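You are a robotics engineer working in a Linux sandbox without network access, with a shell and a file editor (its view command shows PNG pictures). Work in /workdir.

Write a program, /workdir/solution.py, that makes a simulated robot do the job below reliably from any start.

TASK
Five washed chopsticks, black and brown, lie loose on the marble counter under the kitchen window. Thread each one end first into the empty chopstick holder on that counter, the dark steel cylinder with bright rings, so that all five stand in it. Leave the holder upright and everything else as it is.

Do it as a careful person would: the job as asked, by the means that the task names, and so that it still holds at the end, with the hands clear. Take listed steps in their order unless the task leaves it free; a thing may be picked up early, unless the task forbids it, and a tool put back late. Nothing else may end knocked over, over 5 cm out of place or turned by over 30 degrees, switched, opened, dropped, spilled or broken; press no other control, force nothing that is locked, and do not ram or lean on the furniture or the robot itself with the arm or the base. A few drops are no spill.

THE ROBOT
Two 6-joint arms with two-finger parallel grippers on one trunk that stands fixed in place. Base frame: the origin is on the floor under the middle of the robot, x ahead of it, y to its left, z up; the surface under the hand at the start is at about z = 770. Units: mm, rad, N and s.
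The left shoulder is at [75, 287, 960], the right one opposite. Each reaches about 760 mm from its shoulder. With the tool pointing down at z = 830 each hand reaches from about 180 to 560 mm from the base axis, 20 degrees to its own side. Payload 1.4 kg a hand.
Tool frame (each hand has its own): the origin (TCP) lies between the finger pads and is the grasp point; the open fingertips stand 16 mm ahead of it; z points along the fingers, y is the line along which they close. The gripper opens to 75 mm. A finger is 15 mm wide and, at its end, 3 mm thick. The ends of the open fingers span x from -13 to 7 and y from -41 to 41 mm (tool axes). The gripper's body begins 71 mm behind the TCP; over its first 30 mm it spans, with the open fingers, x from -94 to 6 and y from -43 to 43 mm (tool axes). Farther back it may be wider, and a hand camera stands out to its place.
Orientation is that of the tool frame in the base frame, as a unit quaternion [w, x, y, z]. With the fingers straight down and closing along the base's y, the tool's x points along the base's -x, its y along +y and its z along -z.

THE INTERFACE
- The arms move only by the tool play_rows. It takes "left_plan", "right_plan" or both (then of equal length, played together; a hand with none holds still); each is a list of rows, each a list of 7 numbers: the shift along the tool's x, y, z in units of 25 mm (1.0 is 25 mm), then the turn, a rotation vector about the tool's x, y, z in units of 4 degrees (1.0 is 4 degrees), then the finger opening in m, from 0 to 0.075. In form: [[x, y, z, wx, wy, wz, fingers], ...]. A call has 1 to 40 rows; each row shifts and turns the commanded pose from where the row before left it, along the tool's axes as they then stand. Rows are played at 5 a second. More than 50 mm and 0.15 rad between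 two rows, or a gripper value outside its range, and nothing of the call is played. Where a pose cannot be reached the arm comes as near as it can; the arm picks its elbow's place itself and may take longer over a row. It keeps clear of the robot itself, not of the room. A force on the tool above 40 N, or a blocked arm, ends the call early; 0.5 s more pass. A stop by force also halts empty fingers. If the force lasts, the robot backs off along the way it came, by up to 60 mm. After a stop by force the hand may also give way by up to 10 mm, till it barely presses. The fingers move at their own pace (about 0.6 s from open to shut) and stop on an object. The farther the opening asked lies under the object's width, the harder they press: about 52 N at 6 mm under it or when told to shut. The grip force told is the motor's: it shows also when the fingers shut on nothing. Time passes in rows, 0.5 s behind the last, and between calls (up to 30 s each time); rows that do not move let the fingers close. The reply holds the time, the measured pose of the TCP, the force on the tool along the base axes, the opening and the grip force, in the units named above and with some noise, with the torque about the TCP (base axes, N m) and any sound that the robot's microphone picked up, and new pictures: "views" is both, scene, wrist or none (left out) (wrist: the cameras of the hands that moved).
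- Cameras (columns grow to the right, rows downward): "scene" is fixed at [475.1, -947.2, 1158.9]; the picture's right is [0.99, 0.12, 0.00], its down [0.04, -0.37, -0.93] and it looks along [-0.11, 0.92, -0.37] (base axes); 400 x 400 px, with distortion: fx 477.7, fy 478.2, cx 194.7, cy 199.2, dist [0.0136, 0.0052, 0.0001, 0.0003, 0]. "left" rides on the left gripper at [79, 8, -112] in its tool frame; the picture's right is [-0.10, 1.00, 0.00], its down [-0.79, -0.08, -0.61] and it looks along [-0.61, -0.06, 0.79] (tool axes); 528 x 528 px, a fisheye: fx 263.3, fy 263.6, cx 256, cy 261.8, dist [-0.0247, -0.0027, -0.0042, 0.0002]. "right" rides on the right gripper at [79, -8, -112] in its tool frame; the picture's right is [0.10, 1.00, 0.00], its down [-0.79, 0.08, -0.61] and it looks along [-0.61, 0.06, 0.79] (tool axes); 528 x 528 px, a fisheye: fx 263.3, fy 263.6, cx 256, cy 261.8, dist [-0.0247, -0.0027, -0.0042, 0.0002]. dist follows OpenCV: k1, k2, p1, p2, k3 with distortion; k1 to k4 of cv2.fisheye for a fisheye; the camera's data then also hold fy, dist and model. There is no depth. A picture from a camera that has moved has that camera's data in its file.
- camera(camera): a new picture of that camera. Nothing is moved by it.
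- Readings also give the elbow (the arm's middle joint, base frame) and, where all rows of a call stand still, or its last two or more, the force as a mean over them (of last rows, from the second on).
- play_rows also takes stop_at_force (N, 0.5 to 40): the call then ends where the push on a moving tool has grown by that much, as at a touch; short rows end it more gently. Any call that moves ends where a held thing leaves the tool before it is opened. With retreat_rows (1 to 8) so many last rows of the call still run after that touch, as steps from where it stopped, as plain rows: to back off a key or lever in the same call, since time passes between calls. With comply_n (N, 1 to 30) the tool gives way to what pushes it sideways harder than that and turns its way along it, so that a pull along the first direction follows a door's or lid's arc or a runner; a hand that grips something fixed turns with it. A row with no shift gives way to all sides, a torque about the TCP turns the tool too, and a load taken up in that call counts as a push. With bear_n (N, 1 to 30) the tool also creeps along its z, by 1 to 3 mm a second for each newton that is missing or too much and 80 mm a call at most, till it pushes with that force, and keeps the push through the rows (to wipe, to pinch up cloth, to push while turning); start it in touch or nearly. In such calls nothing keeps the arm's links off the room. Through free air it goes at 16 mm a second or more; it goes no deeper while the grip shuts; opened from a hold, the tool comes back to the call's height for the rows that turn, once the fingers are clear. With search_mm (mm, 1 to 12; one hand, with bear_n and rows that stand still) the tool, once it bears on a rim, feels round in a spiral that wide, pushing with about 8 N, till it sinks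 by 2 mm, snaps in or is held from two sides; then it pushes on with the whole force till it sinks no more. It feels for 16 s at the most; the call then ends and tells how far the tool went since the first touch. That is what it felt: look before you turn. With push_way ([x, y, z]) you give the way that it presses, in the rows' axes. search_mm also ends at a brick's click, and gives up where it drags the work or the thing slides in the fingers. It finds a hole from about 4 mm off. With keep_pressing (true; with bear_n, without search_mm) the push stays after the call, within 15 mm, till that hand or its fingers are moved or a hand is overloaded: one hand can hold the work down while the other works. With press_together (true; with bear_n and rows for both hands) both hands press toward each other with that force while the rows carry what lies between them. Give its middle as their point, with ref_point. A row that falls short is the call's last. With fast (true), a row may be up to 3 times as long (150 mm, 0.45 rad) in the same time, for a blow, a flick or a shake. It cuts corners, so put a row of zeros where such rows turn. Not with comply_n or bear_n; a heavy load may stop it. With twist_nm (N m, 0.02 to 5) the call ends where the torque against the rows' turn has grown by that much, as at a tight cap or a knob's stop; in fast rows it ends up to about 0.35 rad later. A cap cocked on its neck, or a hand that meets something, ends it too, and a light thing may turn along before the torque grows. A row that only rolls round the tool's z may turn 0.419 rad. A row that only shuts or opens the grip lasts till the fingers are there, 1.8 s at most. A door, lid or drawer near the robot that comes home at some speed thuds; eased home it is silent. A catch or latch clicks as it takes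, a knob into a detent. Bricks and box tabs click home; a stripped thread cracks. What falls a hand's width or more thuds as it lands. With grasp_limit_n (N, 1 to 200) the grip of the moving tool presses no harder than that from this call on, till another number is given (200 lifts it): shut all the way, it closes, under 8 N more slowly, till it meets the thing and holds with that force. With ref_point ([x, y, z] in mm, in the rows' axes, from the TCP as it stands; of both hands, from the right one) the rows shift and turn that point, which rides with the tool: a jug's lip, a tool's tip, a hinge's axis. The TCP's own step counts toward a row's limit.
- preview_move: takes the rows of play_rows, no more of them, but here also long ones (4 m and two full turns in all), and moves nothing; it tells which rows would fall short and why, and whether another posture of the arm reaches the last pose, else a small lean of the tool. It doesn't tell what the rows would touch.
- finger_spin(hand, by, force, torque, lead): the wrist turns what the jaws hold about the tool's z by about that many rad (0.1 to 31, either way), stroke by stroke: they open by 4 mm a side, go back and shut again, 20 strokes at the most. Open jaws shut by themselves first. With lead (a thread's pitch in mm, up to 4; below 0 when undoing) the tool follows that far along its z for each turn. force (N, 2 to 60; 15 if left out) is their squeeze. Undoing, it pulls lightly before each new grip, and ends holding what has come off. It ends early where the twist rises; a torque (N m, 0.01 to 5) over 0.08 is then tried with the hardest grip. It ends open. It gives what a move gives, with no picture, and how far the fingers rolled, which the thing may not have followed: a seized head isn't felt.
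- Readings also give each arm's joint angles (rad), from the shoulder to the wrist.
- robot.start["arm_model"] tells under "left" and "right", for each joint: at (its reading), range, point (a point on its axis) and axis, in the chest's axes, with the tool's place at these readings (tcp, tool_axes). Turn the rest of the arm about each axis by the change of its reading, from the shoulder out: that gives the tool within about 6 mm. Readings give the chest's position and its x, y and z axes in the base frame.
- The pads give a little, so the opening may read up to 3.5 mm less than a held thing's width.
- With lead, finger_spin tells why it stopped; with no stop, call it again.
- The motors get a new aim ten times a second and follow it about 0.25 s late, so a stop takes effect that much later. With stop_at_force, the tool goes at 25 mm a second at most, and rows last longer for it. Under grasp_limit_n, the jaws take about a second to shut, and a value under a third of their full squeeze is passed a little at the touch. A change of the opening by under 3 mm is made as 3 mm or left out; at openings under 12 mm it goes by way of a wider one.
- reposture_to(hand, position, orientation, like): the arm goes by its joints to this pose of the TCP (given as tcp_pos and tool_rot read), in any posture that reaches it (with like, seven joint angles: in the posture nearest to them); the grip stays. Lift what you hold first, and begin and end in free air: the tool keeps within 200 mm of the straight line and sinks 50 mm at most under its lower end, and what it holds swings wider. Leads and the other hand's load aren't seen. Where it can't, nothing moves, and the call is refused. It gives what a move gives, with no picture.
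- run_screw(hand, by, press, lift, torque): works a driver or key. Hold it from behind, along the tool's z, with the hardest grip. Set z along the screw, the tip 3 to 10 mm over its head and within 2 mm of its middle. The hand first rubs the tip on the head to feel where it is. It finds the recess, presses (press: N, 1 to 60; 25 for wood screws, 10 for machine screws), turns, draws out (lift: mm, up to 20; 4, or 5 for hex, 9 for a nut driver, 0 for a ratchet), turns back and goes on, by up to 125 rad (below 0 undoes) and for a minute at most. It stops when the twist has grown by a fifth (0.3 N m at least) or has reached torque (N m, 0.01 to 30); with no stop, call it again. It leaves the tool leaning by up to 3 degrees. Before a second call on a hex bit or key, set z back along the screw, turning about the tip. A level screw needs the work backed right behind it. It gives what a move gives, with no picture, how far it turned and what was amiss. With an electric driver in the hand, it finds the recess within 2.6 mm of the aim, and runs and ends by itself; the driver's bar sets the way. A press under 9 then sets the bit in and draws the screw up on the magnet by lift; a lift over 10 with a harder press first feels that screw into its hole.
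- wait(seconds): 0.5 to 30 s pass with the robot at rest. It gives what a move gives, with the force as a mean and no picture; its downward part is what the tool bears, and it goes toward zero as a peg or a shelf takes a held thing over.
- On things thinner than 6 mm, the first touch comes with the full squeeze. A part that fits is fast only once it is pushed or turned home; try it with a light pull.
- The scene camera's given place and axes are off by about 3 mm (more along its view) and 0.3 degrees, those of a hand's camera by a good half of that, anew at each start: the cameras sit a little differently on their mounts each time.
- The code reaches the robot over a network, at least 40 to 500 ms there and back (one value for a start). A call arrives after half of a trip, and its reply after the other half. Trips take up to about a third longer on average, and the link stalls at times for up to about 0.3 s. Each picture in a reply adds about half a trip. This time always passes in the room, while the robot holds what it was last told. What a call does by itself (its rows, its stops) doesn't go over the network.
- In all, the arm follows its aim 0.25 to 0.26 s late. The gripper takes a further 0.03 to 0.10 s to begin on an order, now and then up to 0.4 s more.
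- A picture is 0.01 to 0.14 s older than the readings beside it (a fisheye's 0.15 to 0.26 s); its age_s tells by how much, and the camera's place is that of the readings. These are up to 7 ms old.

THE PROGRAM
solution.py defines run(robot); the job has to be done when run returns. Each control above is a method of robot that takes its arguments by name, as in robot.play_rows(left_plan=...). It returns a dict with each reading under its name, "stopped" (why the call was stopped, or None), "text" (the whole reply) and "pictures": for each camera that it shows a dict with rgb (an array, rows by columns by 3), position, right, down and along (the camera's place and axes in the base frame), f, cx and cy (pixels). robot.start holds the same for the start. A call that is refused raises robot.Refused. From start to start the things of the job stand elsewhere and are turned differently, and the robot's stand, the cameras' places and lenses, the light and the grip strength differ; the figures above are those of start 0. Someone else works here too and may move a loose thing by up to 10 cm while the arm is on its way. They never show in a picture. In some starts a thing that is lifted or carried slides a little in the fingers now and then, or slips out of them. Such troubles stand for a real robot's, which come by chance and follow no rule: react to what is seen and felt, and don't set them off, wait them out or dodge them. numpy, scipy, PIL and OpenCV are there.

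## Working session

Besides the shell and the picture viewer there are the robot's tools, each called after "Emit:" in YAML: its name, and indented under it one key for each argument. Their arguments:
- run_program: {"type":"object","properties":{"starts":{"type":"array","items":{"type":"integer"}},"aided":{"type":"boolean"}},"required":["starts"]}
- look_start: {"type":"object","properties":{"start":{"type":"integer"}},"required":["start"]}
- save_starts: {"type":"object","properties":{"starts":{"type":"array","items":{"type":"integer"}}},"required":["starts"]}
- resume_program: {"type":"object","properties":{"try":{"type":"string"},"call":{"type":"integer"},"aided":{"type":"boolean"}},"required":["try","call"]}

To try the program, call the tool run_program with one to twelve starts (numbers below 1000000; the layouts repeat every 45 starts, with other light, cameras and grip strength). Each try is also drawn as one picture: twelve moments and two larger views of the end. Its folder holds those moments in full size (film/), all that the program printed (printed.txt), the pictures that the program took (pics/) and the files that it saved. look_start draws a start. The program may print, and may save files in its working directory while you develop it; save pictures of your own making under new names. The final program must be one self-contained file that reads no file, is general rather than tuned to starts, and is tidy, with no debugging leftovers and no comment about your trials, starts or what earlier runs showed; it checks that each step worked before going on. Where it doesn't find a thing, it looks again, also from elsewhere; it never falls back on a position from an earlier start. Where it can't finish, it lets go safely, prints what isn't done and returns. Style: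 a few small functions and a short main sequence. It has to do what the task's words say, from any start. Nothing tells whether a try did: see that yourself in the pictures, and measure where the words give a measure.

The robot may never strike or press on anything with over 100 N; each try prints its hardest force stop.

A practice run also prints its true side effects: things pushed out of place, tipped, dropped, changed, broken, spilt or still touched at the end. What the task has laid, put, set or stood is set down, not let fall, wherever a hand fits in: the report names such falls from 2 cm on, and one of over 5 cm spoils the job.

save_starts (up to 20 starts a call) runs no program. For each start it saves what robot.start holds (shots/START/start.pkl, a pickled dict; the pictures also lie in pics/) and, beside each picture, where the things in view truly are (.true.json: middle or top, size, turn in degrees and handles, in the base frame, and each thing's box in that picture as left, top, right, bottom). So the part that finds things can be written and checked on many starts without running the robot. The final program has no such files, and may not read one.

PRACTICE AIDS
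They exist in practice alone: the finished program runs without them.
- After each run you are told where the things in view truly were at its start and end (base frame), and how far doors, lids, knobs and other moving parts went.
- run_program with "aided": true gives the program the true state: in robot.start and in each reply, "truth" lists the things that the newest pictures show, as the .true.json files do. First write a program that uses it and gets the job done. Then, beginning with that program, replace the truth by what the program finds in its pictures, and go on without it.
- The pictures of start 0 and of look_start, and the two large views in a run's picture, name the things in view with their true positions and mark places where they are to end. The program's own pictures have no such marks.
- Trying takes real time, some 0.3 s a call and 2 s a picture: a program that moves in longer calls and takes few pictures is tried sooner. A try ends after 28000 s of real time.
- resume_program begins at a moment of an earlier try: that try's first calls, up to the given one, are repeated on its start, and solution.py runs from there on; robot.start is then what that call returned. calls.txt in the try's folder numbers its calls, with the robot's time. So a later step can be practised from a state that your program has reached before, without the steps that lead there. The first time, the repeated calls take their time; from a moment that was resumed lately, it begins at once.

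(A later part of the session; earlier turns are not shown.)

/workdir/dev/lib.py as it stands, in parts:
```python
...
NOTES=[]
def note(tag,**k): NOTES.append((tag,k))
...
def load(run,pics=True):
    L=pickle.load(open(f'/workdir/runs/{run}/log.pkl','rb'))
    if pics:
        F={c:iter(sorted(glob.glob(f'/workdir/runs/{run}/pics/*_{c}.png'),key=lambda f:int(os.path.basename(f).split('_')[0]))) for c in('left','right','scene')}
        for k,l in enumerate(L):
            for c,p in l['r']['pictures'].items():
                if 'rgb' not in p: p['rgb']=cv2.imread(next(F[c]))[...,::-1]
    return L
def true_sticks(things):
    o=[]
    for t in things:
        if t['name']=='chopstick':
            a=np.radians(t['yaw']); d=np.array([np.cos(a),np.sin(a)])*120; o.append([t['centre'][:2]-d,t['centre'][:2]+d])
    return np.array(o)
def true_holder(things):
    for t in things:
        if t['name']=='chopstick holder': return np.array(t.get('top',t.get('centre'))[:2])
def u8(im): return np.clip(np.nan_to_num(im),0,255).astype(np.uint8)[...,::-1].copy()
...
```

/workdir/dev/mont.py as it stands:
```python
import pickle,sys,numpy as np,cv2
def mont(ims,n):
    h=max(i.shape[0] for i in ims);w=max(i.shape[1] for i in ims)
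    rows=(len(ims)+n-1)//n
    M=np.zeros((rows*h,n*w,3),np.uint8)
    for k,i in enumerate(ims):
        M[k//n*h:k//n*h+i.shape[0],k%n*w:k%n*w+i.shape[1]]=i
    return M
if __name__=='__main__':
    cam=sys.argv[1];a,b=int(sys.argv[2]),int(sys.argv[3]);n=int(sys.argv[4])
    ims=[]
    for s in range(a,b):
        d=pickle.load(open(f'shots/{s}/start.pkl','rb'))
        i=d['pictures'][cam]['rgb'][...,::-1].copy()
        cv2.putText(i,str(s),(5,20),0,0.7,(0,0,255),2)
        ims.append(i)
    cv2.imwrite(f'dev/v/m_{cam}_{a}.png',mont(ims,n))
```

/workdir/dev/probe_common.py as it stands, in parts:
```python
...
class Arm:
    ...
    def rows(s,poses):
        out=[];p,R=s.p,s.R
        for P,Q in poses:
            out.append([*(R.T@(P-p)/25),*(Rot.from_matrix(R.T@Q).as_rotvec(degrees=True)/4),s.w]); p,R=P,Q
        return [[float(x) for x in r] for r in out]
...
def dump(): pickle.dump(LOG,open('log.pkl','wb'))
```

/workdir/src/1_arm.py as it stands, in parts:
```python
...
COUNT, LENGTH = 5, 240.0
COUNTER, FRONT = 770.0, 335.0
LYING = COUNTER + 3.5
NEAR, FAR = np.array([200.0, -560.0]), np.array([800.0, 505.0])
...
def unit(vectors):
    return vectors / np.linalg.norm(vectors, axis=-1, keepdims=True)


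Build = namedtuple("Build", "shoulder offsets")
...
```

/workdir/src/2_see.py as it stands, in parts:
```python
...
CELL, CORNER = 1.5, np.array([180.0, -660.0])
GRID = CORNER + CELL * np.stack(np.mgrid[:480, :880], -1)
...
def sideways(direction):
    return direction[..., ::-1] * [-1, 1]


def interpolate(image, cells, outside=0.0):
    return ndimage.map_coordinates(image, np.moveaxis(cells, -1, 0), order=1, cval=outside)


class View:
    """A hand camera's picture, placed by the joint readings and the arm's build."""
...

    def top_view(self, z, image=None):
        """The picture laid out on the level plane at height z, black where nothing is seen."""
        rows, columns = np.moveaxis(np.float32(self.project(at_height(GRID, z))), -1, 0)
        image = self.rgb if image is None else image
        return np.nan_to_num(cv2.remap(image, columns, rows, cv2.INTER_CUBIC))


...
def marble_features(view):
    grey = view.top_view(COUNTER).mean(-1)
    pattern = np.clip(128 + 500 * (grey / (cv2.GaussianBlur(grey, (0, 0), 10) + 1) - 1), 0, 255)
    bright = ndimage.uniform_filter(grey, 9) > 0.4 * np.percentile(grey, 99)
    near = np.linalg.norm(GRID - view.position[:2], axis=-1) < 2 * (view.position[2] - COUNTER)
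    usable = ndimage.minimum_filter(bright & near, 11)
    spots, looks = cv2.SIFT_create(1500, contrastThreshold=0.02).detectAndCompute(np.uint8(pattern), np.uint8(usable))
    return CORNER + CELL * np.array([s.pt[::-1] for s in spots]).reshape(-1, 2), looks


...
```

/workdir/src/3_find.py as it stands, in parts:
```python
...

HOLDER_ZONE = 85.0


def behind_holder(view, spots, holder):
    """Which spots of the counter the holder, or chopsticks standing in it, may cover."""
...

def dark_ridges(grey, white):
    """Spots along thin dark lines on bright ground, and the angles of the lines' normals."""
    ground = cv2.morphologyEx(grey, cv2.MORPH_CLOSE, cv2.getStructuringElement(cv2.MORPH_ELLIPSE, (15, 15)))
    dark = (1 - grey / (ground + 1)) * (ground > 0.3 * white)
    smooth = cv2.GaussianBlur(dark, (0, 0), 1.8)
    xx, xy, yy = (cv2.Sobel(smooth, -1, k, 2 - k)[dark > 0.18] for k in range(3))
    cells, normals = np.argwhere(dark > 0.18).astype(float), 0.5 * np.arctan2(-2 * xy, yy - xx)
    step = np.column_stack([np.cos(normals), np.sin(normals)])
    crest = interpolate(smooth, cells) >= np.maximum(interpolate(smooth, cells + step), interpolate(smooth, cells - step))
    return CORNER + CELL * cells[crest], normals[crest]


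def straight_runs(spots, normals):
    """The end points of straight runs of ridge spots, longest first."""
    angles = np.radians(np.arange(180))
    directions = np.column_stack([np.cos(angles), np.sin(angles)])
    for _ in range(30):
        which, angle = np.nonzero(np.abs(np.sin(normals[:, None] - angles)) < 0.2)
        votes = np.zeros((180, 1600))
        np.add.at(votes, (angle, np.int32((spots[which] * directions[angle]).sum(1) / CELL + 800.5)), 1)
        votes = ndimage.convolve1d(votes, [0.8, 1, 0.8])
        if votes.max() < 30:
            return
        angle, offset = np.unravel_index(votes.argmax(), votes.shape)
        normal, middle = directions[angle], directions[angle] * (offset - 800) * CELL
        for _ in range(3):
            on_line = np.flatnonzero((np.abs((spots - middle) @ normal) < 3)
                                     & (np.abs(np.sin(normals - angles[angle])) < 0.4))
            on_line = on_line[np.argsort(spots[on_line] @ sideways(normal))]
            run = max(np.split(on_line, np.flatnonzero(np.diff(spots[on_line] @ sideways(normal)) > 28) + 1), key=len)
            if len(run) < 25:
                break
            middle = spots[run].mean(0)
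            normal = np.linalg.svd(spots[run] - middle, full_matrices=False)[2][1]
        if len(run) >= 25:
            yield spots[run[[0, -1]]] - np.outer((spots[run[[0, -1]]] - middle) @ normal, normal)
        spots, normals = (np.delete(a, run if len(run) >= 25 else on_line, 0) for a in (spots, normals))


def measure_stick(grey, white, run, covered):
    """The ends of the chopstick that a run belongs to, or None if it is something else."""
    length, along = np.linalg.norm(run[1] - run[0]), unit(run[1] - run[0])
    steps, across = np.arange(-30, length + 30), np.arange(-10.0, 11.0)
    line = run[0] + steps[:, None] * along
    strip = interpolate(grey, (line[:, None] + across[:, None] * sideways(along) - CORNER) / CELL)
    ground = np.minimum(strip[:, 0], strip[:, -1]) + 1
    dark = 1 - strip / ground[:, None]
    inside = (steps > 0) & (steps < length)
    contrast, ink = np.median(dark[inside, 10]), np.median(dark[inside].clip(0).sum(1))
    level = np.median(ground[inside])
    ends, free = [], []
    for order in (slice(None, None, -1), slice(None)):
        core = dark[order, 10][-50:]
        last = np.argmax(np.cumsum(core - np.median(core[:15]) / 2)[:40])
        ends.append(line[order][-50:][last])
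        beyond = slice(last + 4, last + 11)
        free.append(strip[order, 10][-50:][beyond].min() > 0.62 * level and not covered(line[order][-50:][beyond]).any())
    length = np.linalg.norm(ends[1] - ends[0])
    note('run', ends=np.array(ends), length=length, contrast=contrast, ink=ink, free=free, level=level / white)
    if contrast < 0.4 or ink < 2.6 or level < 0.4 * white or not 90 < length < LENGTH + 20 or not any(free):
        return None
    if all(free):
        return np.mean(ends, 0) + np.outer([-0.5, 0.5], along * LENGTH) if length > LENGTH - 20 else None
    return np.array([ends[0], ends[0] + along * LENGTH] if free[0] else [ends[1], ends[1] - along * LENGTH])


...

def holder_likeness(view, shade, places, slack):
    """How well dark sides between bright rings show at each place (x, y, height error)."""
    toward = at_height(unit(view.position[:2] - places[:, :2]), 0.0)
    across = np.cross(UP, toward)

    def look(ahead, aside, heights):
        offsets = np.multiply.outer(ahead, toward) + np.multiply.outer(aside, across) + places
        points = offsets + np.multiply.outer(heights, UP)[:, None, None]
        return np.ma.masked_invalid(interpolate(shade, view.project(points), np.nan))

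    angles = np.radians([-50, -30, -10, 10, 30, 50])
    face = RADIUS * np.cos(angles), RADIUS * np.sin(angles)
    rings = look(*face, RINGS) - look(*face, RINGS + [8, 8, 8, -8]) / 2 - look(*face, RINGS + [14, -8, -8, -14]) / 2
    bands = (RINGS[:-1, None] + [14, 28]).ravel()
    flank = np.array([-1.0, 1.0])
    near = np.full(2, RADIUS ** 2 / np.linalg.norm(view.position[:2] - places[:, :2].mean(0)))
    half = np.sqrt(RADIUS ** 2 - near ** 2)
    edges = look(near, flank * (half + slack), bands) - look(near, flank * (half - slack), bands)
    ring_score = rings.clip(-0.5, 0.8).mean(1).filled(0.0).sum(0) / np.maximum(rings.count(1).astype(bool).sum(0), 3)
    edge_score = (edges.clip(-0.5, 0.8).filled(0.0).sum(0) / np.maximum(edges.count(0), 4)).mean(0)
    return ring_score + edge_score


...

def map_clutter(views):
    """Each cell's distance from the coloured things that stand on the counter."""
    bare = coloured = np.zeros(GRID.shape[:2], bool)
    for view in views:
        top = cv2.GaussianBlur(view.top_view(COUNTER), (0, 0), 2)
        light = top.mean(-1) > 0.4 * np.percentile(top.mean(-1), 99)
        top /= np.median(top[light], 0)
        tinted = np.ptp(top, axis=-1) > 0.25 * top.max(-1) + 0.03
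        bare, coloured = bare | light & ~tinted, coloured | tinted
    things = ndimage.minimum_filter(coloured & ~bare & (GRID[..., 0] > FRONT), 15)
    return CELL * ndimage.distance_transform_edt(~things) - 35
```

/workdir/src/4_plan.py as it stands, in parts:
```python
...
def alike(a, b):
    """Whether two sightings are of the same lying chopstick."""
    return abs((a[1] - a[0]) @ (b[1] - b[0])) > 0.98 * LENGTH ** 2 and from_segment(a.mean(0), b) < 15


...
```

View /workdir/dev/v/a.png

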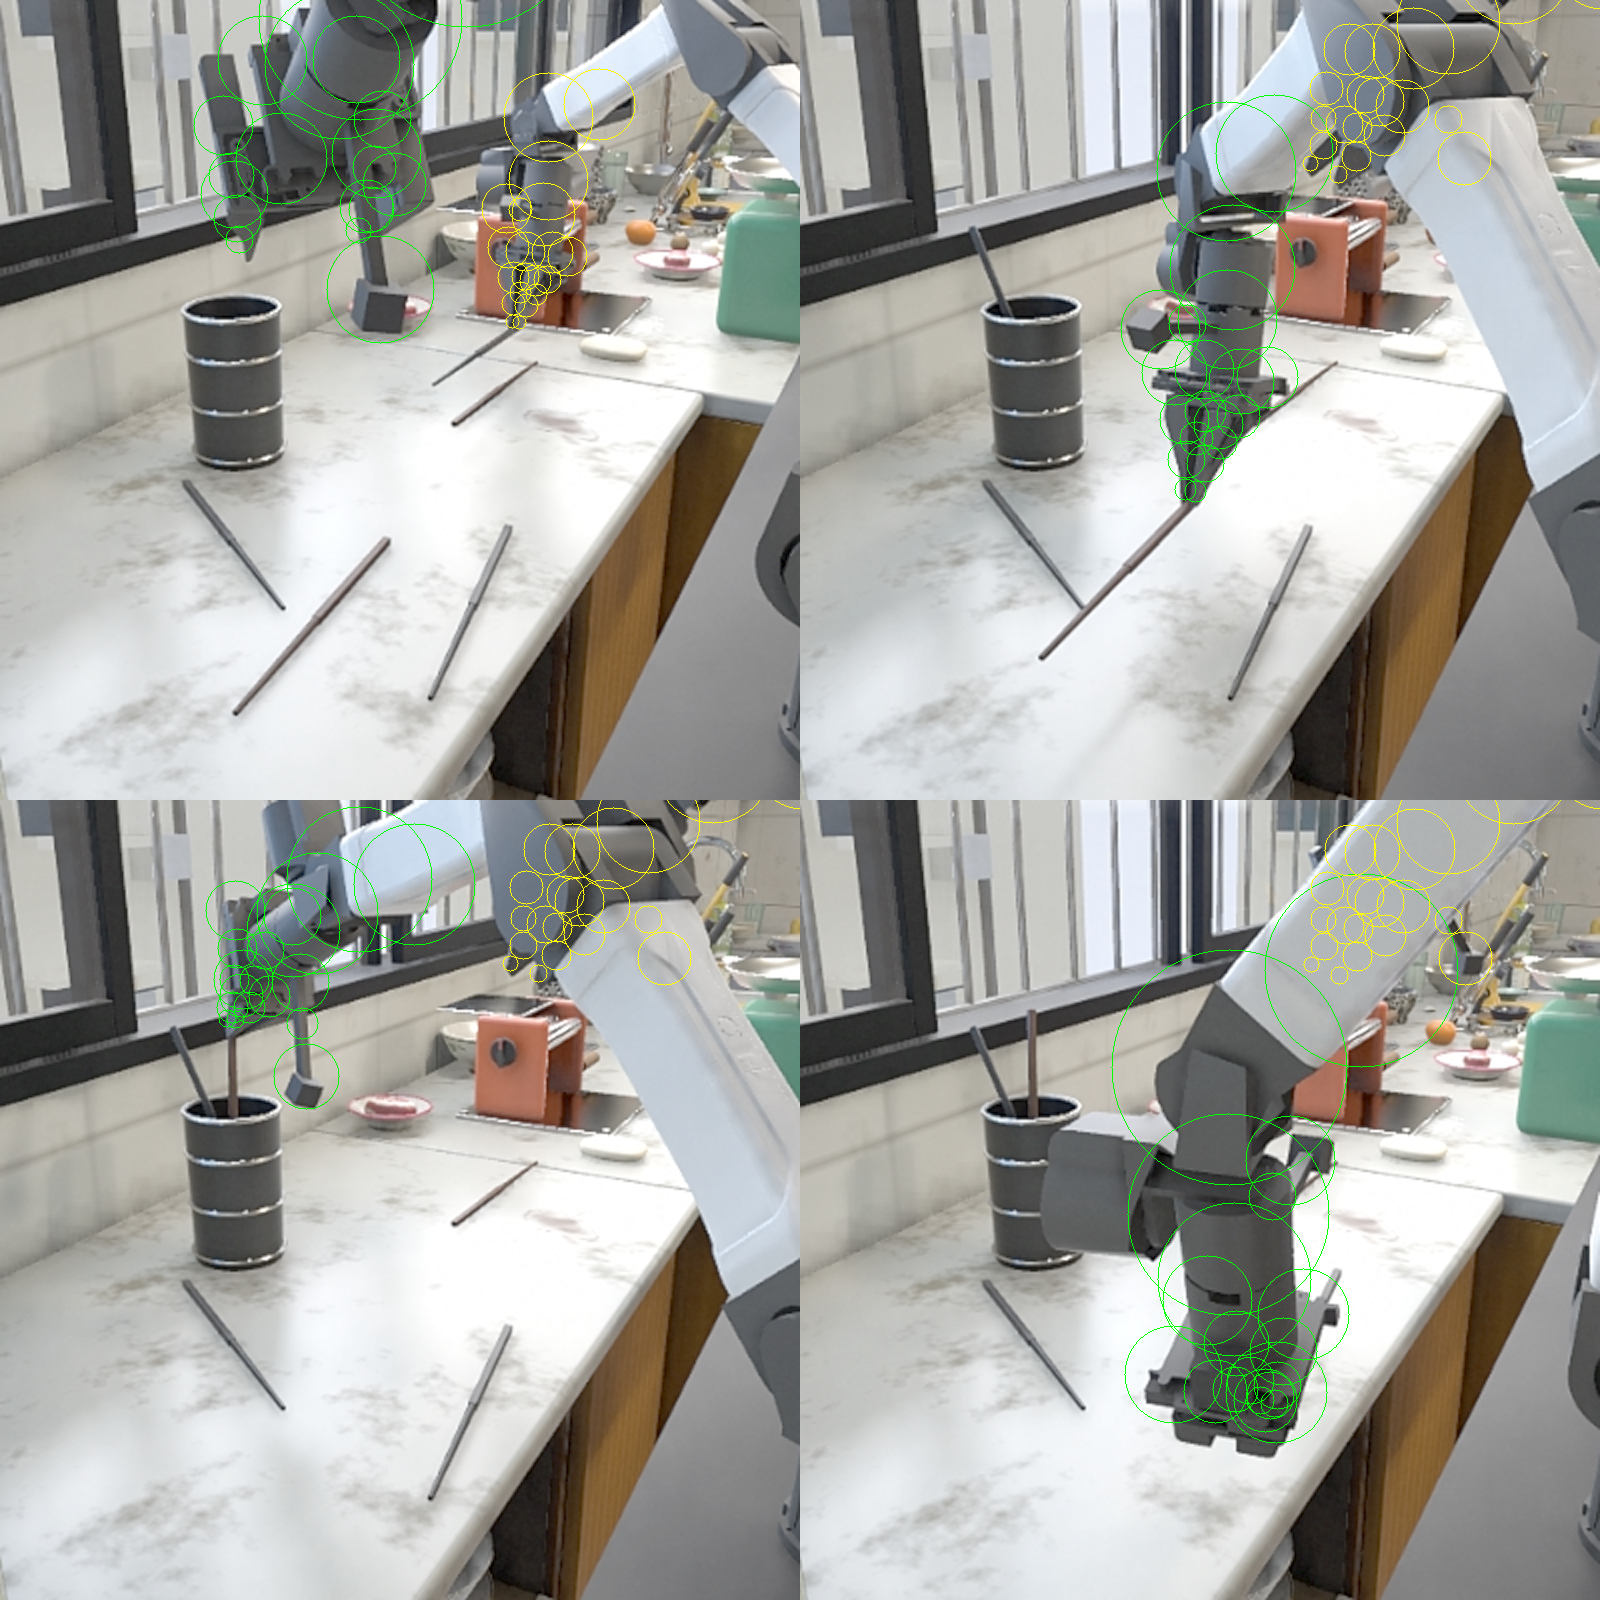

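```bash
cd /workdir; python dev/an.py 009_start5 | grep -v " holder \|shut\|above" | cut -c1-230; python dev/an.py 009_start9 009_start8| grep  "setback\|stock\|==\|truth\|hover\|pick" | cut -c1-230;  python dev/an.py 009_start{3,4,6,7,8,9} | grep "bottom\|STOP\|SOUND\|travel" | awk '{$1="";$2="";printf "%s;",$0}'
```

```text
== 009_start5 356 calls
 22  45s builds  {'left': '[0.1 -0.3 -0.2 0.3 -0.3 2.1]', 'right': '[-0.0 0.1 0.1 4.7 -0.1 -1.8]'}
 22  45s stock  [741 88] ['[582 345 799 243]', '[609 -289 609 -49]', '[549 -80 548 -320]', '[550 170 551 410]', '[316 210 485 381]']
 22  45s pick  left [485 381 316 210] [5 0] 218.0 1.7
 24  64s hover  2  shift[-5 2] err along 1 side -5 -4
 29  74s touch  [2 1 -3] [4 1 -0]
 43 105s bottom  [0 10 6] 4.8
 45 110s travel  12 [12 126] 2
 46 115s pick  left [545 173 545 413] [5 0] 218.0 1.7
 48 119s hover  2  shift[5 -5] err along -1 side -0 -3
 53 129s touch  [1 0 -4] [4 -0 1]
 66 160s bottom  [-6 -12 6] 4.8
 69 170s pick  right [548 -320 549 -80] [5 0] 218.0 3.7
 71 175s hover  2  shift[1 2] err along 2 side 1 1
 77 187s touch  [2 0 -2] [6 -2 -3]
 90 218s bottom  [18 0 8] 4.8
 93 229s pick  right [607 -287 610 -47] [5 -8] 218.0 4.1
 95 234s hover  1  shift[3 0] err along 3 side 0 -2
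100 244s touch  [-0 1 -5] [4 -1 0]
114 277s bottom  [12 19 5] 4.8
116 282s travel  19 [19 126] 1
117 287s pick  left [799 241 583 344] [-35 -8] 120.0 9.3
119 290s hover  0 
119 290s setback  the chopstick is no longer where it was seen
         truth [739.  90.] ['[-7 -19 774 990]', '[-9 24 774 998]', '[-49 204 770 777]', '[-19 5 774 993]', '[5 -25 774 1000]']
141 338s stock  [744 87] ['[808 241 591 343]']
141 338s pick  left [808 241 591 343] [-35 -16] 120.0 10.5
143 344s hover  0 
143 344s setback  the chopstick is no longer where it was seen
         truth [739.  90.] ['[-7 -19 774 990]', '[-9 24 774 998]', '[-49 204 770 777]', '[-19 5 774 993]', '[5 -25 774 1000]']
165 392s stock  [743 88] ['[582 343 799 240]']
165 392s pick  left [799 240 582 343] [-35 -8] 120.0 9.2
167 398s hover  0 
167 398s setback  the chopstick is no longer where it was seen
         truth [739.  90.] ['[-7 -19 774 990]', '[-9 24 774 998]', '[-49 204 770 777]', '[-19 5 774 993]', '[5 -25 774 1000]']
189 447s stock  [743 88] ['[581 343 798 240]']
189 447s pick  left [798 240 581 343] [-35 -8] 120.0 9.2
191 453s hover  0 
191 453s setback  the chopstick is no longer where it was seen
         truth [739.  90.] ['[-7 -19 774 990]', '[-9 24 774 998]', '[-49 204 770 777]', '[-19 5 774 993]', '[5 -25 774 1000]']
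213 501s stock  [745 86] ['[581 343 798 240]']
213 501s pick  left [798 240 581 343] [-35 -8] 120.0 9.3
215 508s hover  1  shift[13 2] err along -12 side -3 -5
215 508s setback  the chopstick needs another grasp
         truth [739.  90.] ['[-7 -19 774 990]', '[-9 24 774 998]', '[-49 204 770 777]', '[-19 5 774 993]', '[5 -25 774 1000]']
237 556s stock  [744 86] ['[808 240 591 342]']
237 556s pick  left [808 240 591 342] [-35 -16] 120.0 10.5
239 563s hover  1  shift[3 2] err along -12 side -4 -5
243 571s touch  [1 -0 -7] [3 0 11]
         truth [739.  90.] ['[-7 -19 774 990]', '[-9 24 774 998]', '[-49 204 770 777]', '[-19 5 774 993]', '[5 -25 774 1000]']
267 624s stock  [743 88] ['[582 344 798 240]']
267 624s pick  left [798 240 582 344] [-35 -8] 120.0 9.2
269 630s hover  0 
269 630s setback  the chopstick is no longer where it was seen
         truth [739.  90.] ['[-7 -19 774 990]', '[-9 24 774 998]', '[-49 204 770 777]', '[-19 5 774 993]', '[5 -25 774 1000]']
291 678s stock  [743 87] ['[582 343 798 240]']
291 678s pick  left [798 240 582 343] [-35 -8] 120.0 9.3
293 685s hover  0 
293 685s setback  the chopstick is no longer where it was seen
         truth [739.  90.] ['[-7 -19 774 990]', '[-9 24 774 998]', '[-49 204 770 777]', '[-19 5 774 993]', '[5 -25 774 1000]']
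315 733s stock  [743 87] ['[581 343 798 240]']
315 733s pick  left [798 240 581 343] [-35 -8] 120.0 9.3
317 740s hover  1  shift[12 1] err along -11 side -3 -5
317 740s setback  the chopstick needs another grasp
         truth [739.  90.] ['[-7 -19 774 990]', '[-9 24 774 998]', '[-49 204 770 777]', '[-19 5 774 993]', '[5 -25 774 1000]']
339 787s stock  [744 87] ['[582 343 799 240]']
339 787s pick  left [799 240 582 343] [-35 -8] 120.0 9.2
341 794s hover  1  shift[11 1] err along -11 side -3 -5
345 802s touch  [-2 1 -9] [2 -0 8]
352 819s touch  [-1 -5 -5] [5 -4 7]
== 009_start9 194 calls
 22  34s stock  [690 -10] ['[563 110 608 346]', '[560 -150 560 -390]', '[471 -211 469 -451]', '[462 56 535 285]', '[421 345 248 179]']
 22  34s pick  left [563 110 608 346] [5 -8] 218.0 0.8
 24  51s hover  2  shift[2 -0] err along -2 side -1 -0
 44  89s pick  right [560 -390 560 -150] [5 0] 218.0 1.2
 46  94s hover  2  shift[-1 0] err along 0 side 2 2
 63 130s pick  right [473 -217 472 -457] [5 0] 218.0 1.3
 65 133s hover  1  shift[-2 8] err along -3 side -0 -0
 86 174s pick  left [536 283 465 54] [5 0] 218.0 1.5
 88 178s hover  1  shift[-1 2] err along 0 side 1 -0
111 222s pick  left [248 179 421 345] [5 24] 218.0 8.2
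113 228s hover  0 
113 228s setback  the chopstick is no longer where it was seen
         truth [692. -10.] ['[-359 274 770 777]', '[2 -4 774 1010]', '[25 -9 774 997]', '[19 1 774 992]', '[13 31 774 1011]']
135 267s stock  [695 -10] ['[418 345 245 180]']
135 267s pick  left [418 345 245 180] [-5 0] 120.0 8.5
137 273s hover  1  shift[0 -2] err along 4 side 3 -0
152 302s pick  left [360 116 480 324] [15 0] 218.0 1.7
154 306s hover  1  shift[3 -0] err along -2 side 1 -2
193 376s stock  [695 -9] []
== 009_start8 154 calls
 22  45s stock  [569 38] ['[461 -129 628 -301]', '[570 398 342 322]', '[383 -386 369 -146]', '[367 45 356 285]']
 22  45s pick  left [367 45 356 285] [15 0] 218.0 0.3
 24  61s hover  2  shift[-3 -0] err along 0 side 2 2
 46 111s pick  right [383 -386 369 -146] [25 0] 218.0 0.7
 48 116s hover  2  shift[-2 -4] err along -1 side 4 1
 68 166s pick  right [459 -133 624 -307] [5 0] 218.0 0.7
 70 170s hover  1  shift[3 6] err along -3 side -0 1
 92 221s pick  left [570 398 342 322] [-20 -8] 120.0 9.6
 94 225s hover  1  shift[-2 2] err along -0 side -1 -4
109 261s pick  left [368 183 552 337] [25 0] 218.0 0.6
111 266s hover  1  shift[1 -6] err along -0 side -1 -1
153 362s stock  [572 39] []
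  travel 19 [123 19] 2;  travel 16 [16 96] 3;  bottom [-14 5 4] 4.8;  bottom [-12 5 4] 4.8;  bottom [-15 -2 3] 4.8;  bottom [-0 -15 4] 4.8;  bottom [-8 -5 3] 4.8;  travel 20 [20 126] 1;  bottom [-13 -4 2] 5.0;  travel 20 [20 126] 1;  bottom [-11 5 4] 5.0;  travel 17 [17 126] 1;  bottom [-11 6 7] 5.0;  bottom [-7 9 -1] 5.0;  travel 17 [17 91] 2;  bottom [-8 -12 2] 5.0;  travel 17 [17 126] 1;  bottom [-14 -12 40] 5.0;  bottom [-8 -9 6] 5.0;  bottom [-7 18 5] 5.0;  bottom [-10 4 2] 5.0;  travel 20 [20 95] 2;  bottom [-6 -4 7] 5.0;  bottom [-18 8 4] 4.9;  bottom [-4 -6 3] 4.9;  bottom [-18 4 3] 4.9;  bottom [-8 -16 5] 4.9;  bottom [-10 17 5] 4.9;  bottom [-12 1 1] 4.9;  bottom [0 -16 4] 4.9;  bottom [-6 -4 3] 4.9;  travel 20 [20 126] 1;  bottom [-2 11 -1] 4.9;  travel 18 [18 126] 2;  bottom [-8 8 5] 4.9;  bottom [-6 -15 41] 4.9;  bottom [-14 3 4] 4.9;  bottom [0 12 3] 4.9;  travel 14 [14 88] 2;  travel 10 [88 10] 2;  travel 10 [10 88] 1;  bottom [7 16 17] 4.9;
```

```bash
cd /workdir; cat >> dev/lib.py <<'E'
def views_of(run,idx=None):
    L=load(run); B=[{s:Build(*b) for s,b in k.items()} for l in L for t,k in l['notes'] if t=='builds'][0]; V={}
    for i,l in enumerate(L):
        r=l['r']
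        if 'left_joint angles' in r: R=r
        for c in r['pictures']:
            if c!='scene' and (idx is None or i in idx): v=View(c,{**R,**r},B[c]); v.truth=r.get('truth'); v.tags=[t for t,_ in l['notes']]; V[i,c]=v
    return V
E
python - <<'E'
exec(open('/workdir/dev/lib.py').read())
ims=[]
for run,i in (('009_start5',119),('009_start5',215),('009_start9',113)):
    for v in views_of(run,[i]).values(): ims.append(u8(v.lens['rgb']))
V=views_of('009_start8',range(0,13))
for k in ((4,'left'),(6,'left'),(8,'left')): ims.append(u8(V[k].lens['rgb']))
cv2.imwrite('/workdir/dev/v/a.png',mont(ims,3))
E
```

```text
(no output)
```

View /workdir/dev/v/a.png

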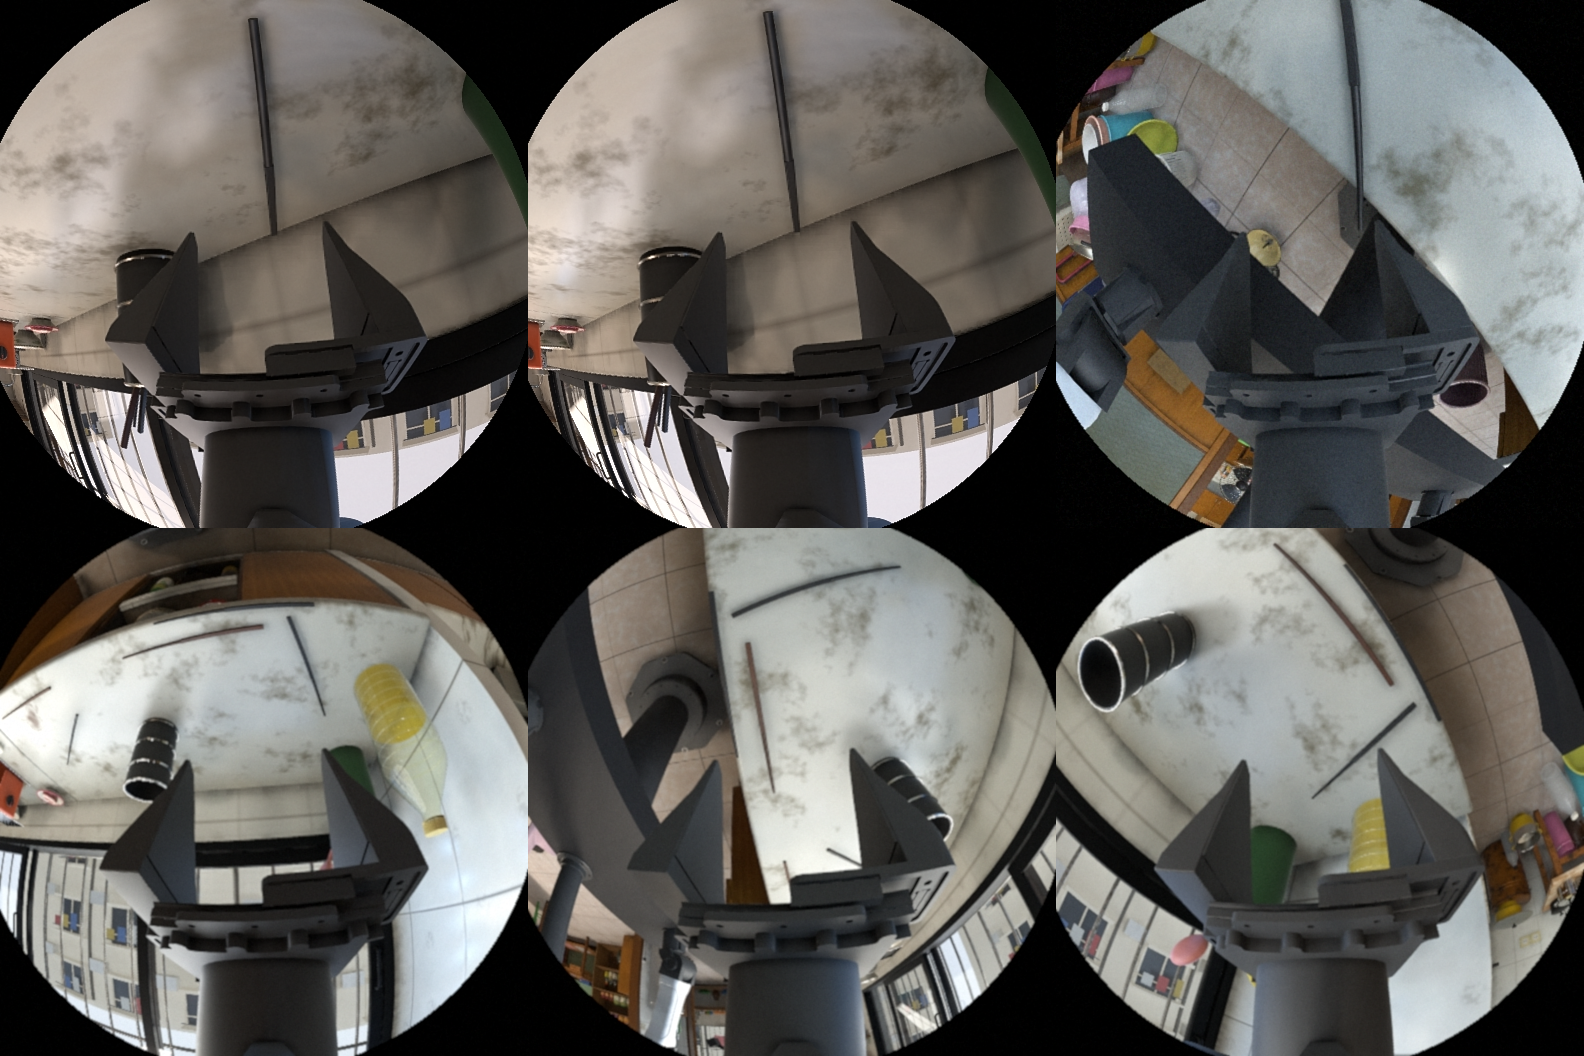

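```bash
cd /workdir; python dev/an.py 009_start{2,3,4,5,6,7,8,9} | grep -o "holder  \[.*held d.*" | awk '{gsub(/[\[\]d]/," "); h=sqrt($2^2+$3^2); d=sqrt($(NF-2)^2+$(NF-1)^2+$NF^2); if(h>hm)hm=h; if(d>dm)dm=d; if(h>9||d>10)print; n++} END{print n,hm,dm}'
cat > /tmp/e.py <<'E'
exec(open('/workdir/dev/lib.py').read())
import matplotlib
E
python - <<'E'
exec(open('/workdir/dev/lib.py').read())
ims=[]
for s in (2,4,7,8):
    V=views_of(f'009_start{s}',range(0,23))
    row=[]
    for k,v in V.items():
        g=v.top_view(COUNTER).mean(-1); g=np.ma.masked_equal(g,0)
        band=g[:,np.abs(GRID[0,:,1]-v.position[1])<200]
        prof=np.ma.median(band,axis=1).filled(np.nan); prof[band.count(1)<80]=np.nan
        d=prof[6:]-prof[:-6]; x=GRID[3:-3,0,0]; m=(x<400)&np.isfinite(d)
        if m.any(): j=np.argmax(np.where(m,d,-1)); row.append('%d:%d(%d)'%(v.position[0],x[j],d[j]))
    print(s,row)
V=views_of('009_start8',range(0,13))
cv2.imwrite('/workdir/dev/v/a.png',mont([cv2.resize(u8(V[k].top_view(LYING))[40:200,440:740],None,fx=2.4,fy=2.4,interpolation=cv2.INTER_CUBIC) for k in V if k[1]=='left'],2))
E
```

```text
76 7 9.69536
2 ['181:261(117)', '203:264(96)', '175:264(105)', '363:270(80)', '333:270(105)', '171:264(128)', '350:271(152)', '330:265(167)']
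4 ['203:264(103)', '186:262(108)', '173:265(88)', '352:270(90)', '332:270(98)', '170:264(115)', '350:271(158)', '334:268(140)']
7 ['215:262(127)', '220:282(101)', '171:283(83)', '347:283(80)', '332:285(102)', '169:262(115)', '359:271(190)', '320:265(186)']
8 ['184:316(112)', '264:322(102)', '174:324(102)', '361:321(95)', '330:324(102)', '171:315(113)', '360:316(162)', '322:316(152)']
```

View /workdir/dev/v/a.png

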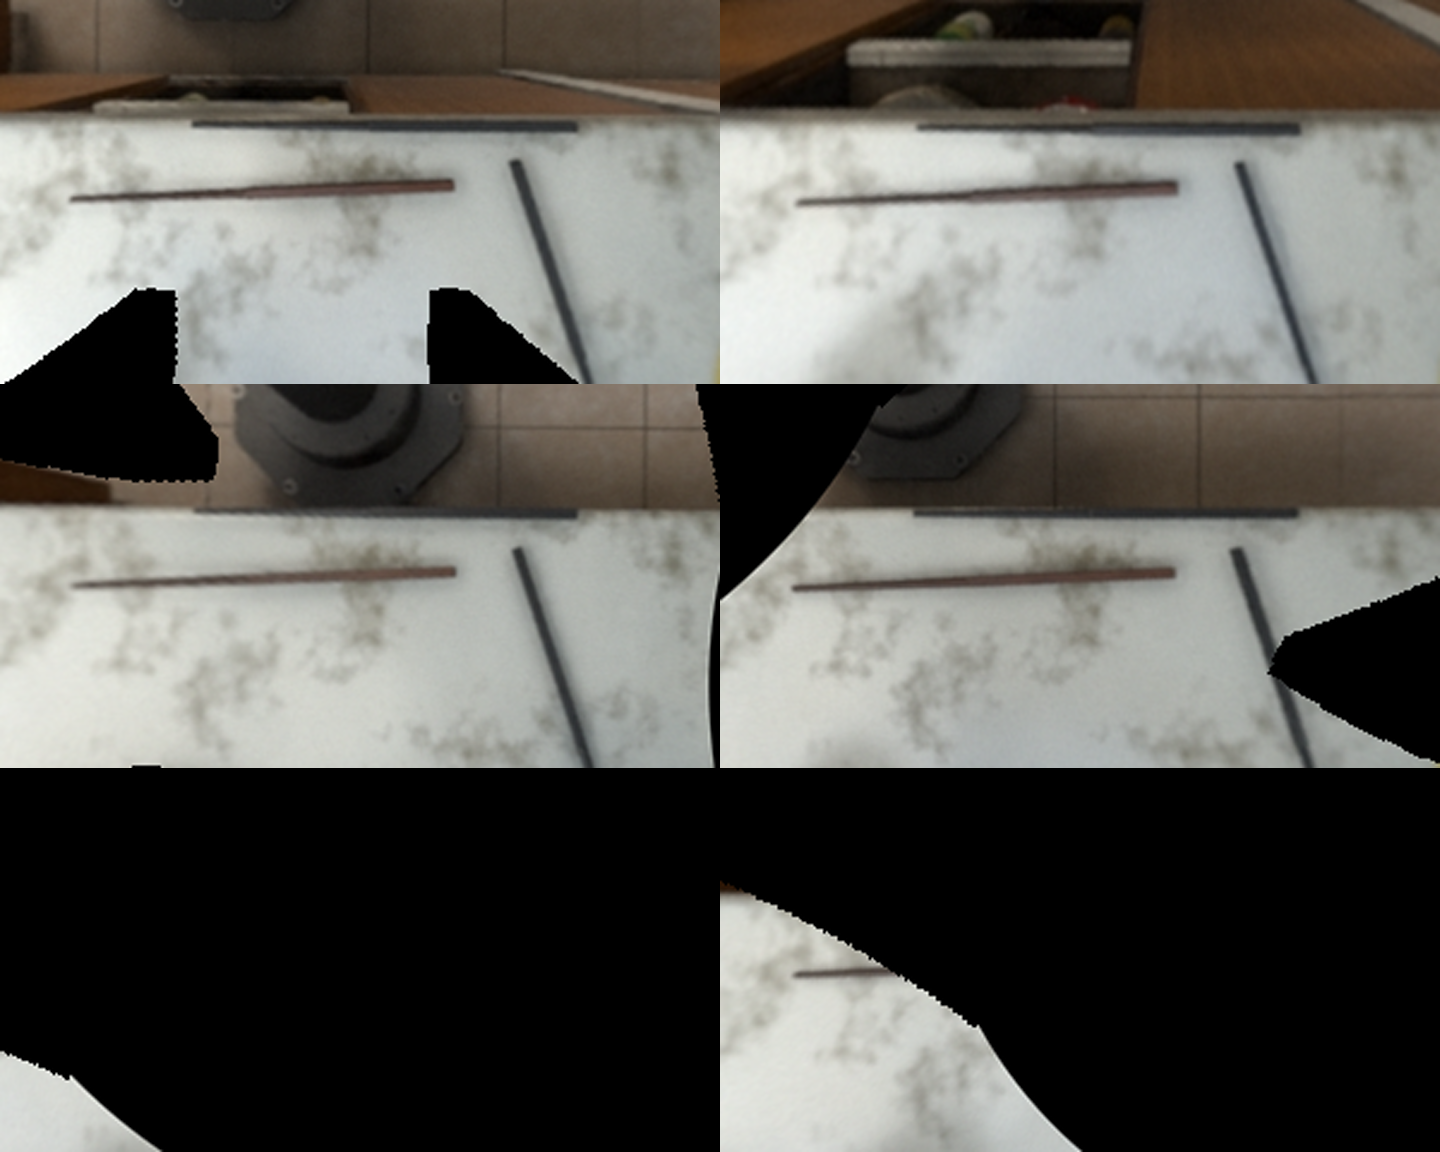

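```bash
cd /workdir; python - <<'E'
s=open('src/3_find.py').read()
a=s.index('def dark_ridges'); b=s.index('def straight_runs')
s=s[:a]+'''def brightness(view):
    """The top view in shades of grey, with 1 for well lit marble."""
    grey = cv2.GaussianBlur(view.top_view(LYING).mean(-1), (5, 5), 0.9)
    return grey / np.nanpercentile(grey[np.all((NEAR < GRID) & (GRID < FAR), -1)], 90)


def dark_ridges(grey):
    """Spots along thin dark lines on brighter ground, and the angles of the lines' normals."""
    ground = cv2.morphologyEx(grey, cv2.MORPH_CLOSE, cv2.getStructuringElement(cv2.MORPH_ELLIPSE, (15, 15)))
    dark = (1 - grey / (ground + 0.01)) * (ground > 0.3)
    smooth = cv2.GaussianBlur(dark, (0, 0), 1.8)
    xx, xy, yy = (cv2.Sobel(smooth, -1, k, 2 - k)[dark > 0.18] for k in range(3))
    cells, normals = np.argwhere(dark > 0.18).astype(float), 0.5 * np.arctan2(-2 * xy, yy - xx)
    step = np.column_stack([np.cos(normals), np.sin(normals)])
    crest = interpolate(smooth, cells) >= np.maximum(interpolate(smooth, cells + step), interpolate(smooth, cells - step))
    return CORNER + CELL * cells[crest], normals[crest]


'''+s[b:]
a=s.index('def measure_stick'); b=s.index('def holder_likeness')
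s=s[:a]+'''def fit_stick(grey, guess, slack, covered):
    """The ends of a chopstick that lies within slack of the guessed line and shows at least one end, or None."""
    normal = sideways(unit(guess[1] - guess[0]))
    tried = guess + np.multiply.outer(list(product(np.arange(-slack, slack + 1, 1.5), repeat=2)), normal)
    lines = tried.mean(1)[:, None] + np.arange(-240.0, 241, 2)[:, None] * unit(tried[:, 1:] - tried[:, :1])
    left, core, right = (interpolate(grey, (lines + aside * normal - CORNER) / CELL, np.nan) for aside in (-8, 0, 8))
    dark = 1 - 2 * core / (left + right + 0.01)
    dark[(np.maximum(left, right) < 0.45) | covered(lines[len(lines) // 2])] = np.nan
    windows = np.lib.stride_tricks.sliding_window_view(dark, len(OUTLINE), 1)
    fit = np.nan_to_num(windows.clip(0) - 0.22) @ OUTLINE
    line, first = np.unravel_index(fit.argmax(), fit.shape)
    window, ends = windows[line, first], lines[line, first + np.array([10, 130])] - unit(guess[1] - guess[0])
    body = window[(OUTLINE > 0) & np.isfinite(window)]
    beyond = np.array([window[:8].mean(), window[-8:].mean()])
    within = np.array([window[10:18].mean(), window[-18:-10].mean()])
    if len(body) < 40:
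        return None
    note('run', ends=ends, n=len(body), c70=np.percentile(body, 70), c15=np.percentile(body, 15), beyond=beyond, within=within,
         level=np.nanmedian(np.maximum(left, right)[line, first + 10:first + 130]), slack=slack)
    solid = np.percentile(body, 70) > 0.45 and np.percentile(body, 15) > 0.2
    return ends if solid and np.any(within - beyond > 0.25) and not np.any(beyond > 0.3) else None


def find_sticks(view, counter):
    """The two ends of each chopstick that lies on the counter."""
    def covered(spots):
        return behind_holder(view, spots, counter.holder)

    grey = brightness(view)
    spots, normals = dark_ridges(np.nan_to_num(grey))
    seen = ~covered(spots)
    on_edge = [np.array([[counter.edge + 3, y], [counter.edge + 3, y + LENGTH]]) for y in range(-560, 400, 160)]
    found = [fit_stick(grey, run, 3, covered) for run in straight_runs(spots[seen], normals[seen])]
    found += [fit_stick(grey, guess, 12, covered) for guess in on_edge + counter.lying]
    return [ends for ends in found
            if ends is not None and np.all(([counter.edge - 5, -600] < ends.mean(0)) & (ends.mean(0) < FAR + 60))]


def front_edge(views):
    """The x of the counter's front edge, where the views turn bright."""
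    edges = []
    for view in views:
        band = brightness(view)[GRID[:, 0, 0] < 420][:, np.abs(GRID[0, :, 1] - view.position[1]) < 260]
        rise = np.nan_to_num(band[4:] - band[:-4]).mean(1)
        if rise.max() > 0.12:
            edges.append(GRID[rise.argmax() + 2, 0, 0])
    return np.median(edges)


'''+s[b:]
s=s.replace("HOLDER_ZONE = 85.0\n","HOLDER_ZONE = 85.0\nOUTLINE = np.repeat([-3.0, 0.0, 1.0, 0.0, -3.0], [8, 2, int(LENGTH / 2), 2, 8])\n")
s=s.replace("def map_clutter(views):","def map_clutter(views, edge):").replace("(GRID[..., 0] > FRONT)","(GRID[..., 0] > edge + 25)")
s=s.replace("top = cv2.GaussianBlur(view.top_view(COUNTER), (0, 0), 2)","top = cv2.GaussianBlur(np.nan_to_num(view.top_view(COUNTER)), (0, 0), 2)")
open('src/3_find.py','w').write(s)
s=open('src/2_see.py').read()
s=s.replace('''    def top_view(self, z, image=None):
        """The picture laid out on the level plane at height z, black where nothing is seen."""''','''    def top_view(self, z):
        """The picture laid out on the level plane at height z, NaN where nothing is seen."""''')
s=s.replace('''        image = self.rgb if image is None else image
        return np.nan_to_num(cv2.remap(image, columns, rows, cv2.INTER_CUBIC))''','''        return cv2.remap(self.rgb, columns, rows, cv2.INTER_CUBIC, borderValue=(np.nan,) * 3)''')
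s=s.replace("grey = view.top_view(COUNTER).mean(-1)","grey = np.nan_to_num(view.top_view(COUNTER).mean(-1))")
open('src/2_see.py','w').write(s)
s=open('src/1_arm.py').read()
s=s.replace("COUNTER, FRONT = 770.0, 335.0\n","COUNTER = 770.0\n")
open('src/1_arm.py','w').write(s)
E
cat > dev/tfind.py <<'E'
exec(open('/workdir/dev/lib.py').read())
import types
LAY=pickle.load(open('/workdir/dev/lay.pkl','rb'))
ROWS=[]
for run in sys.argv[1:]:
    V=views_of(run); L=load(run,False); keys=sorted(V); t0=time.time()
    edge=front_edge([V[k] for k in keys[:12]]); miss=[]; fp=[]; errs=[]; cnt={}
    for k in keys:
        v=V[k]; H=true_holder(v.truth) if true_holder(v.truth) is not None else LAY[int(run.split('start')[1])%45]['holder']
        if 'holder' in v.tags and 'stock' not in v.tags: continue
        T=true_sticks([t for t in v.truth if t['name']=='chopstick' and t['centre'][2]<780])
        hov=[n['ends'] for t,n in L[k[0]]['notes'] if t=='hover']
        NOTES.clear(); F=find_sticks(v,types.SimpleNamespace(holder=H,edge=edge,lying=hov))
        def match(e): return next((u for u in T if alike(e,u) and np.linalg.norm(e.mean(0)-u.mean(0))<25),None)
        for t,n in NOTES: ROWS.append(dict(n,true=match(n['ends']) is not None,run=run,k=k,ok=any(e is n['ends'] for e in F),hov=bool(hov)))
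        for e in F:
            u=match(e)
            if u is None: fp.append((k,e.round().astype(int).ravel().tolist()))
            elif hov and alike(e,hov[0]): d=unit(u[1]-u[0]); errs.append(((e-u).mean(0)@d,(e-u).mean(0)@sideways(d)))
        if k[0]<=22:
            for u in T: kk=tuple(u.mean(0).round().astype(int).tolist()); cnt[kk]=cnt.get(kk,0)+any(match(e) is not None and np.allclose(match(e),u) for e in F)
        if hov and not any(alike(e,hov[0]) for e in F): miss.append(k)
    print(run,'edge',edge,'seen',list(cnt.values()),'hovermiss',miss,'err',np.abs(errs).max(0).round(),'fp',fp,'%.0fs'%(time.time()-t0),flush=True)
pickle.dump(ROWS,open('/workdir/dev/rows.pkl','wb'))
E
python dev/tfind.py 008_start{0,1} 009_start{2,3,4,5,6,7,8,9} 2>&1 | cut -c1-600
```

```text
008_start0 edge 269.25 seen [6, 10, 9, 7, 8] hovermiss [] err [5. 5.] fp [((12, 'left'), [274, -459, 268, -219]), ((12, 'left'), [276, -467, 268, -227]), ((18, 'right'), [266, -497, 264, -257]), ((18, 'right'), [264, -493, 266, -253]), ((24, 'right'), [275, -496, 514, -482]), ((103, 'right'), [276, -497, 515, -488]), ((103, 'right'), [270, -493, 269, -253]), ((103, 'right'), [270, -493, 268, -253]), ((164, 'left'), [277, -455, 268, -216]), ((164, 'left'), [275, -465, 268, -225]), ((164, 'left'), [274, -463, 268, -223]), ((170, 'right'), [266, -495, 264, -255]), ((170, 'right'), [264, -491, 266
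008_start1 edge 267.0 seen [6, 8, 9, 7, 7] hovermiss [] err [6. 6.] fp [((18, 'right'), [258, -389, 266, -149]), ((149, 'right'), [264, -385, 264, -145]), ((184, 'left'), [267, -373, 267, -133]), ((188, 'right'), [268, -389, 268, -149])] 7s
009_start2 edge 264.75 seen [7, 9, 7, 7, 8] hovermiss [] err [9. 2.] fp [((12, 'left'), [266, -367, 266, -127]), ((18, 'right'), [258, -393, 267, -153]), ((42, 'left'), [266, -373, 266, -133]), ((46, 'right'), [268, -391, 263, -151]), ((72, 'left'), [268, -373, 266, -133]), ((76, 'right'), [268, -391, 263, -151]), ((78, 'right'), [258, -393, 267, -153]), ((106, 'left'), [266, -391, 269, -151]), ((106, 'left'), [272, -27, 270, 213]), ((106, 'left'), [272, -21, 269, 219]), ((151, 'right'), [274, -396, 513, -388]), ((196, 'left'), [268, -373, 266, -133]), ((200, 'right'), [268, -391, 263, -151]),
009_start3 edge 267.75 seen [6, 8, 9, 6, 11] hovermiss [] err [5. 4.] fp [((12, 'left'), [267, -381, 265, -141]), ((18, 'right'), [261, -387, 268, -147]), ((133, 'right'), [277, 364, 274, 604]), ((133, 'right'), [265, -463, 275, -223]), ((133, 'right'), [263, -463, 275, -223]), ((133, 'right'), [274, 341, 277, 581]), ((165, 'left'), [266, -379, 266, -139]), ((169, 'right'), [265, -391, 265, -151])] 7s
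009_start4 edge 267.0 seen [6, 10, 9, 4, 7] hovermiss [] err [6. 3.] fp [((0, 'right'), [402, 414, 326, 187]), ((12, 'left'), [270, -469, 265, -229]), ((22, 'right'), [266, 247, 270, 487]), ((24, 'right'), [273, -209, 266, 31]), ((95, 'left'), [257, 33, 268, 273]), ((134, 'right'), [267, -481, 267, -241]), ((134, 'right'), [267, -481, 267, -241]), ((167, 'left'), [269, -467, 266, -227]), ((177, 'right'), [266, 245, 270, 485])] 7s
009_start5 edge 267.75 seen [8, 8, 3, 10, 9] hovermiss [(119, 'left'), (143, 'left'), (167, 'left'), (191, 'left'), (215, 'left'), (239, 'left'), (269, 'left'), (293, 'left'), (317, 'left'), (341, 'left')] err [2. 4.] fp [((4, 'left'), [633, -547, 393, -539]), ((12, 'left'), [269, -381, 264, -141]), ((16, 'right'), [269, -391, 268, -151]), ((131, 'left'), [269, -375, 266, -135]), ((135, 'right'), [269, -391, 266, -151]), ((137, 'right'), [261, -385, 268, -145]), ((155, 'left'), [268, -377, 268, -137]), ((159, 'right'), [268, -389, 268, -149]), ((161, 'right'), [261, -385, 268, -145]), ((179, '
009_start6 edge 266.25 seen [9, 8, 8, 6, 8] hovermiss [] err [9. 7.] fp [((16, 'right'), [270, -391, 261, -151]), ((22, 'right'), [267, 255, 271, 495]), ((24, 'right'), [266, -181, 277, 59]), ((157, 'left'), [268, -463, 262, -223]), ((157, 'left'), [265, -455, 262, -215])] 8s
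009_start7 edge 264.75 seen [7, 7, 7, 5, 8] hovermiss [] err [5. 5.] fp [((0, 'right'), [419, 445, 494, 673]), ((12, 'left'), [268, -421, 265, -181]), ((18, 'right'), [260, -437, 262, -197]), ((91, 'right'), [271, -445, 511, -441]), ((91, 'right'), [263, -441, 264, -201])] 7s
009_start8 edge 318.75 seen [7, 7, 8, 5, 6] hovermiss [] err [5. 3.] fp [((70, 'right'), [321, 261, 315, 501])] 7s
009_start9 edge 267.75 seen [6, 8, 8, 8, 9] hovermiss [(113, 'left')] err [5. 3.] fp [((12, 'left'), [273, -469, 265, -229]), ((12, 'left'), [271, -461, 265, -221]), ((18, 'right'), [266, -489, 264, -249]), ((18, 'right'), [266, -489, 263, -249]), ((125, 'left'), [271, -465, 265, -225]), ((125, 'left'), [273, -467, 265, -227]), ((131, 'right'), [266, -489, 264, -249]), ((131, 'right'), [264, -487, 266, -247]), ((183, 'left'), [271, -459, 265, -219]), ((189, 'right'), [266, -491, 264, -251]), ((189, 'right'), [264, -489, 266, -249]), ((193, 'right'), [263, 251, 266, 491])] 9s
```

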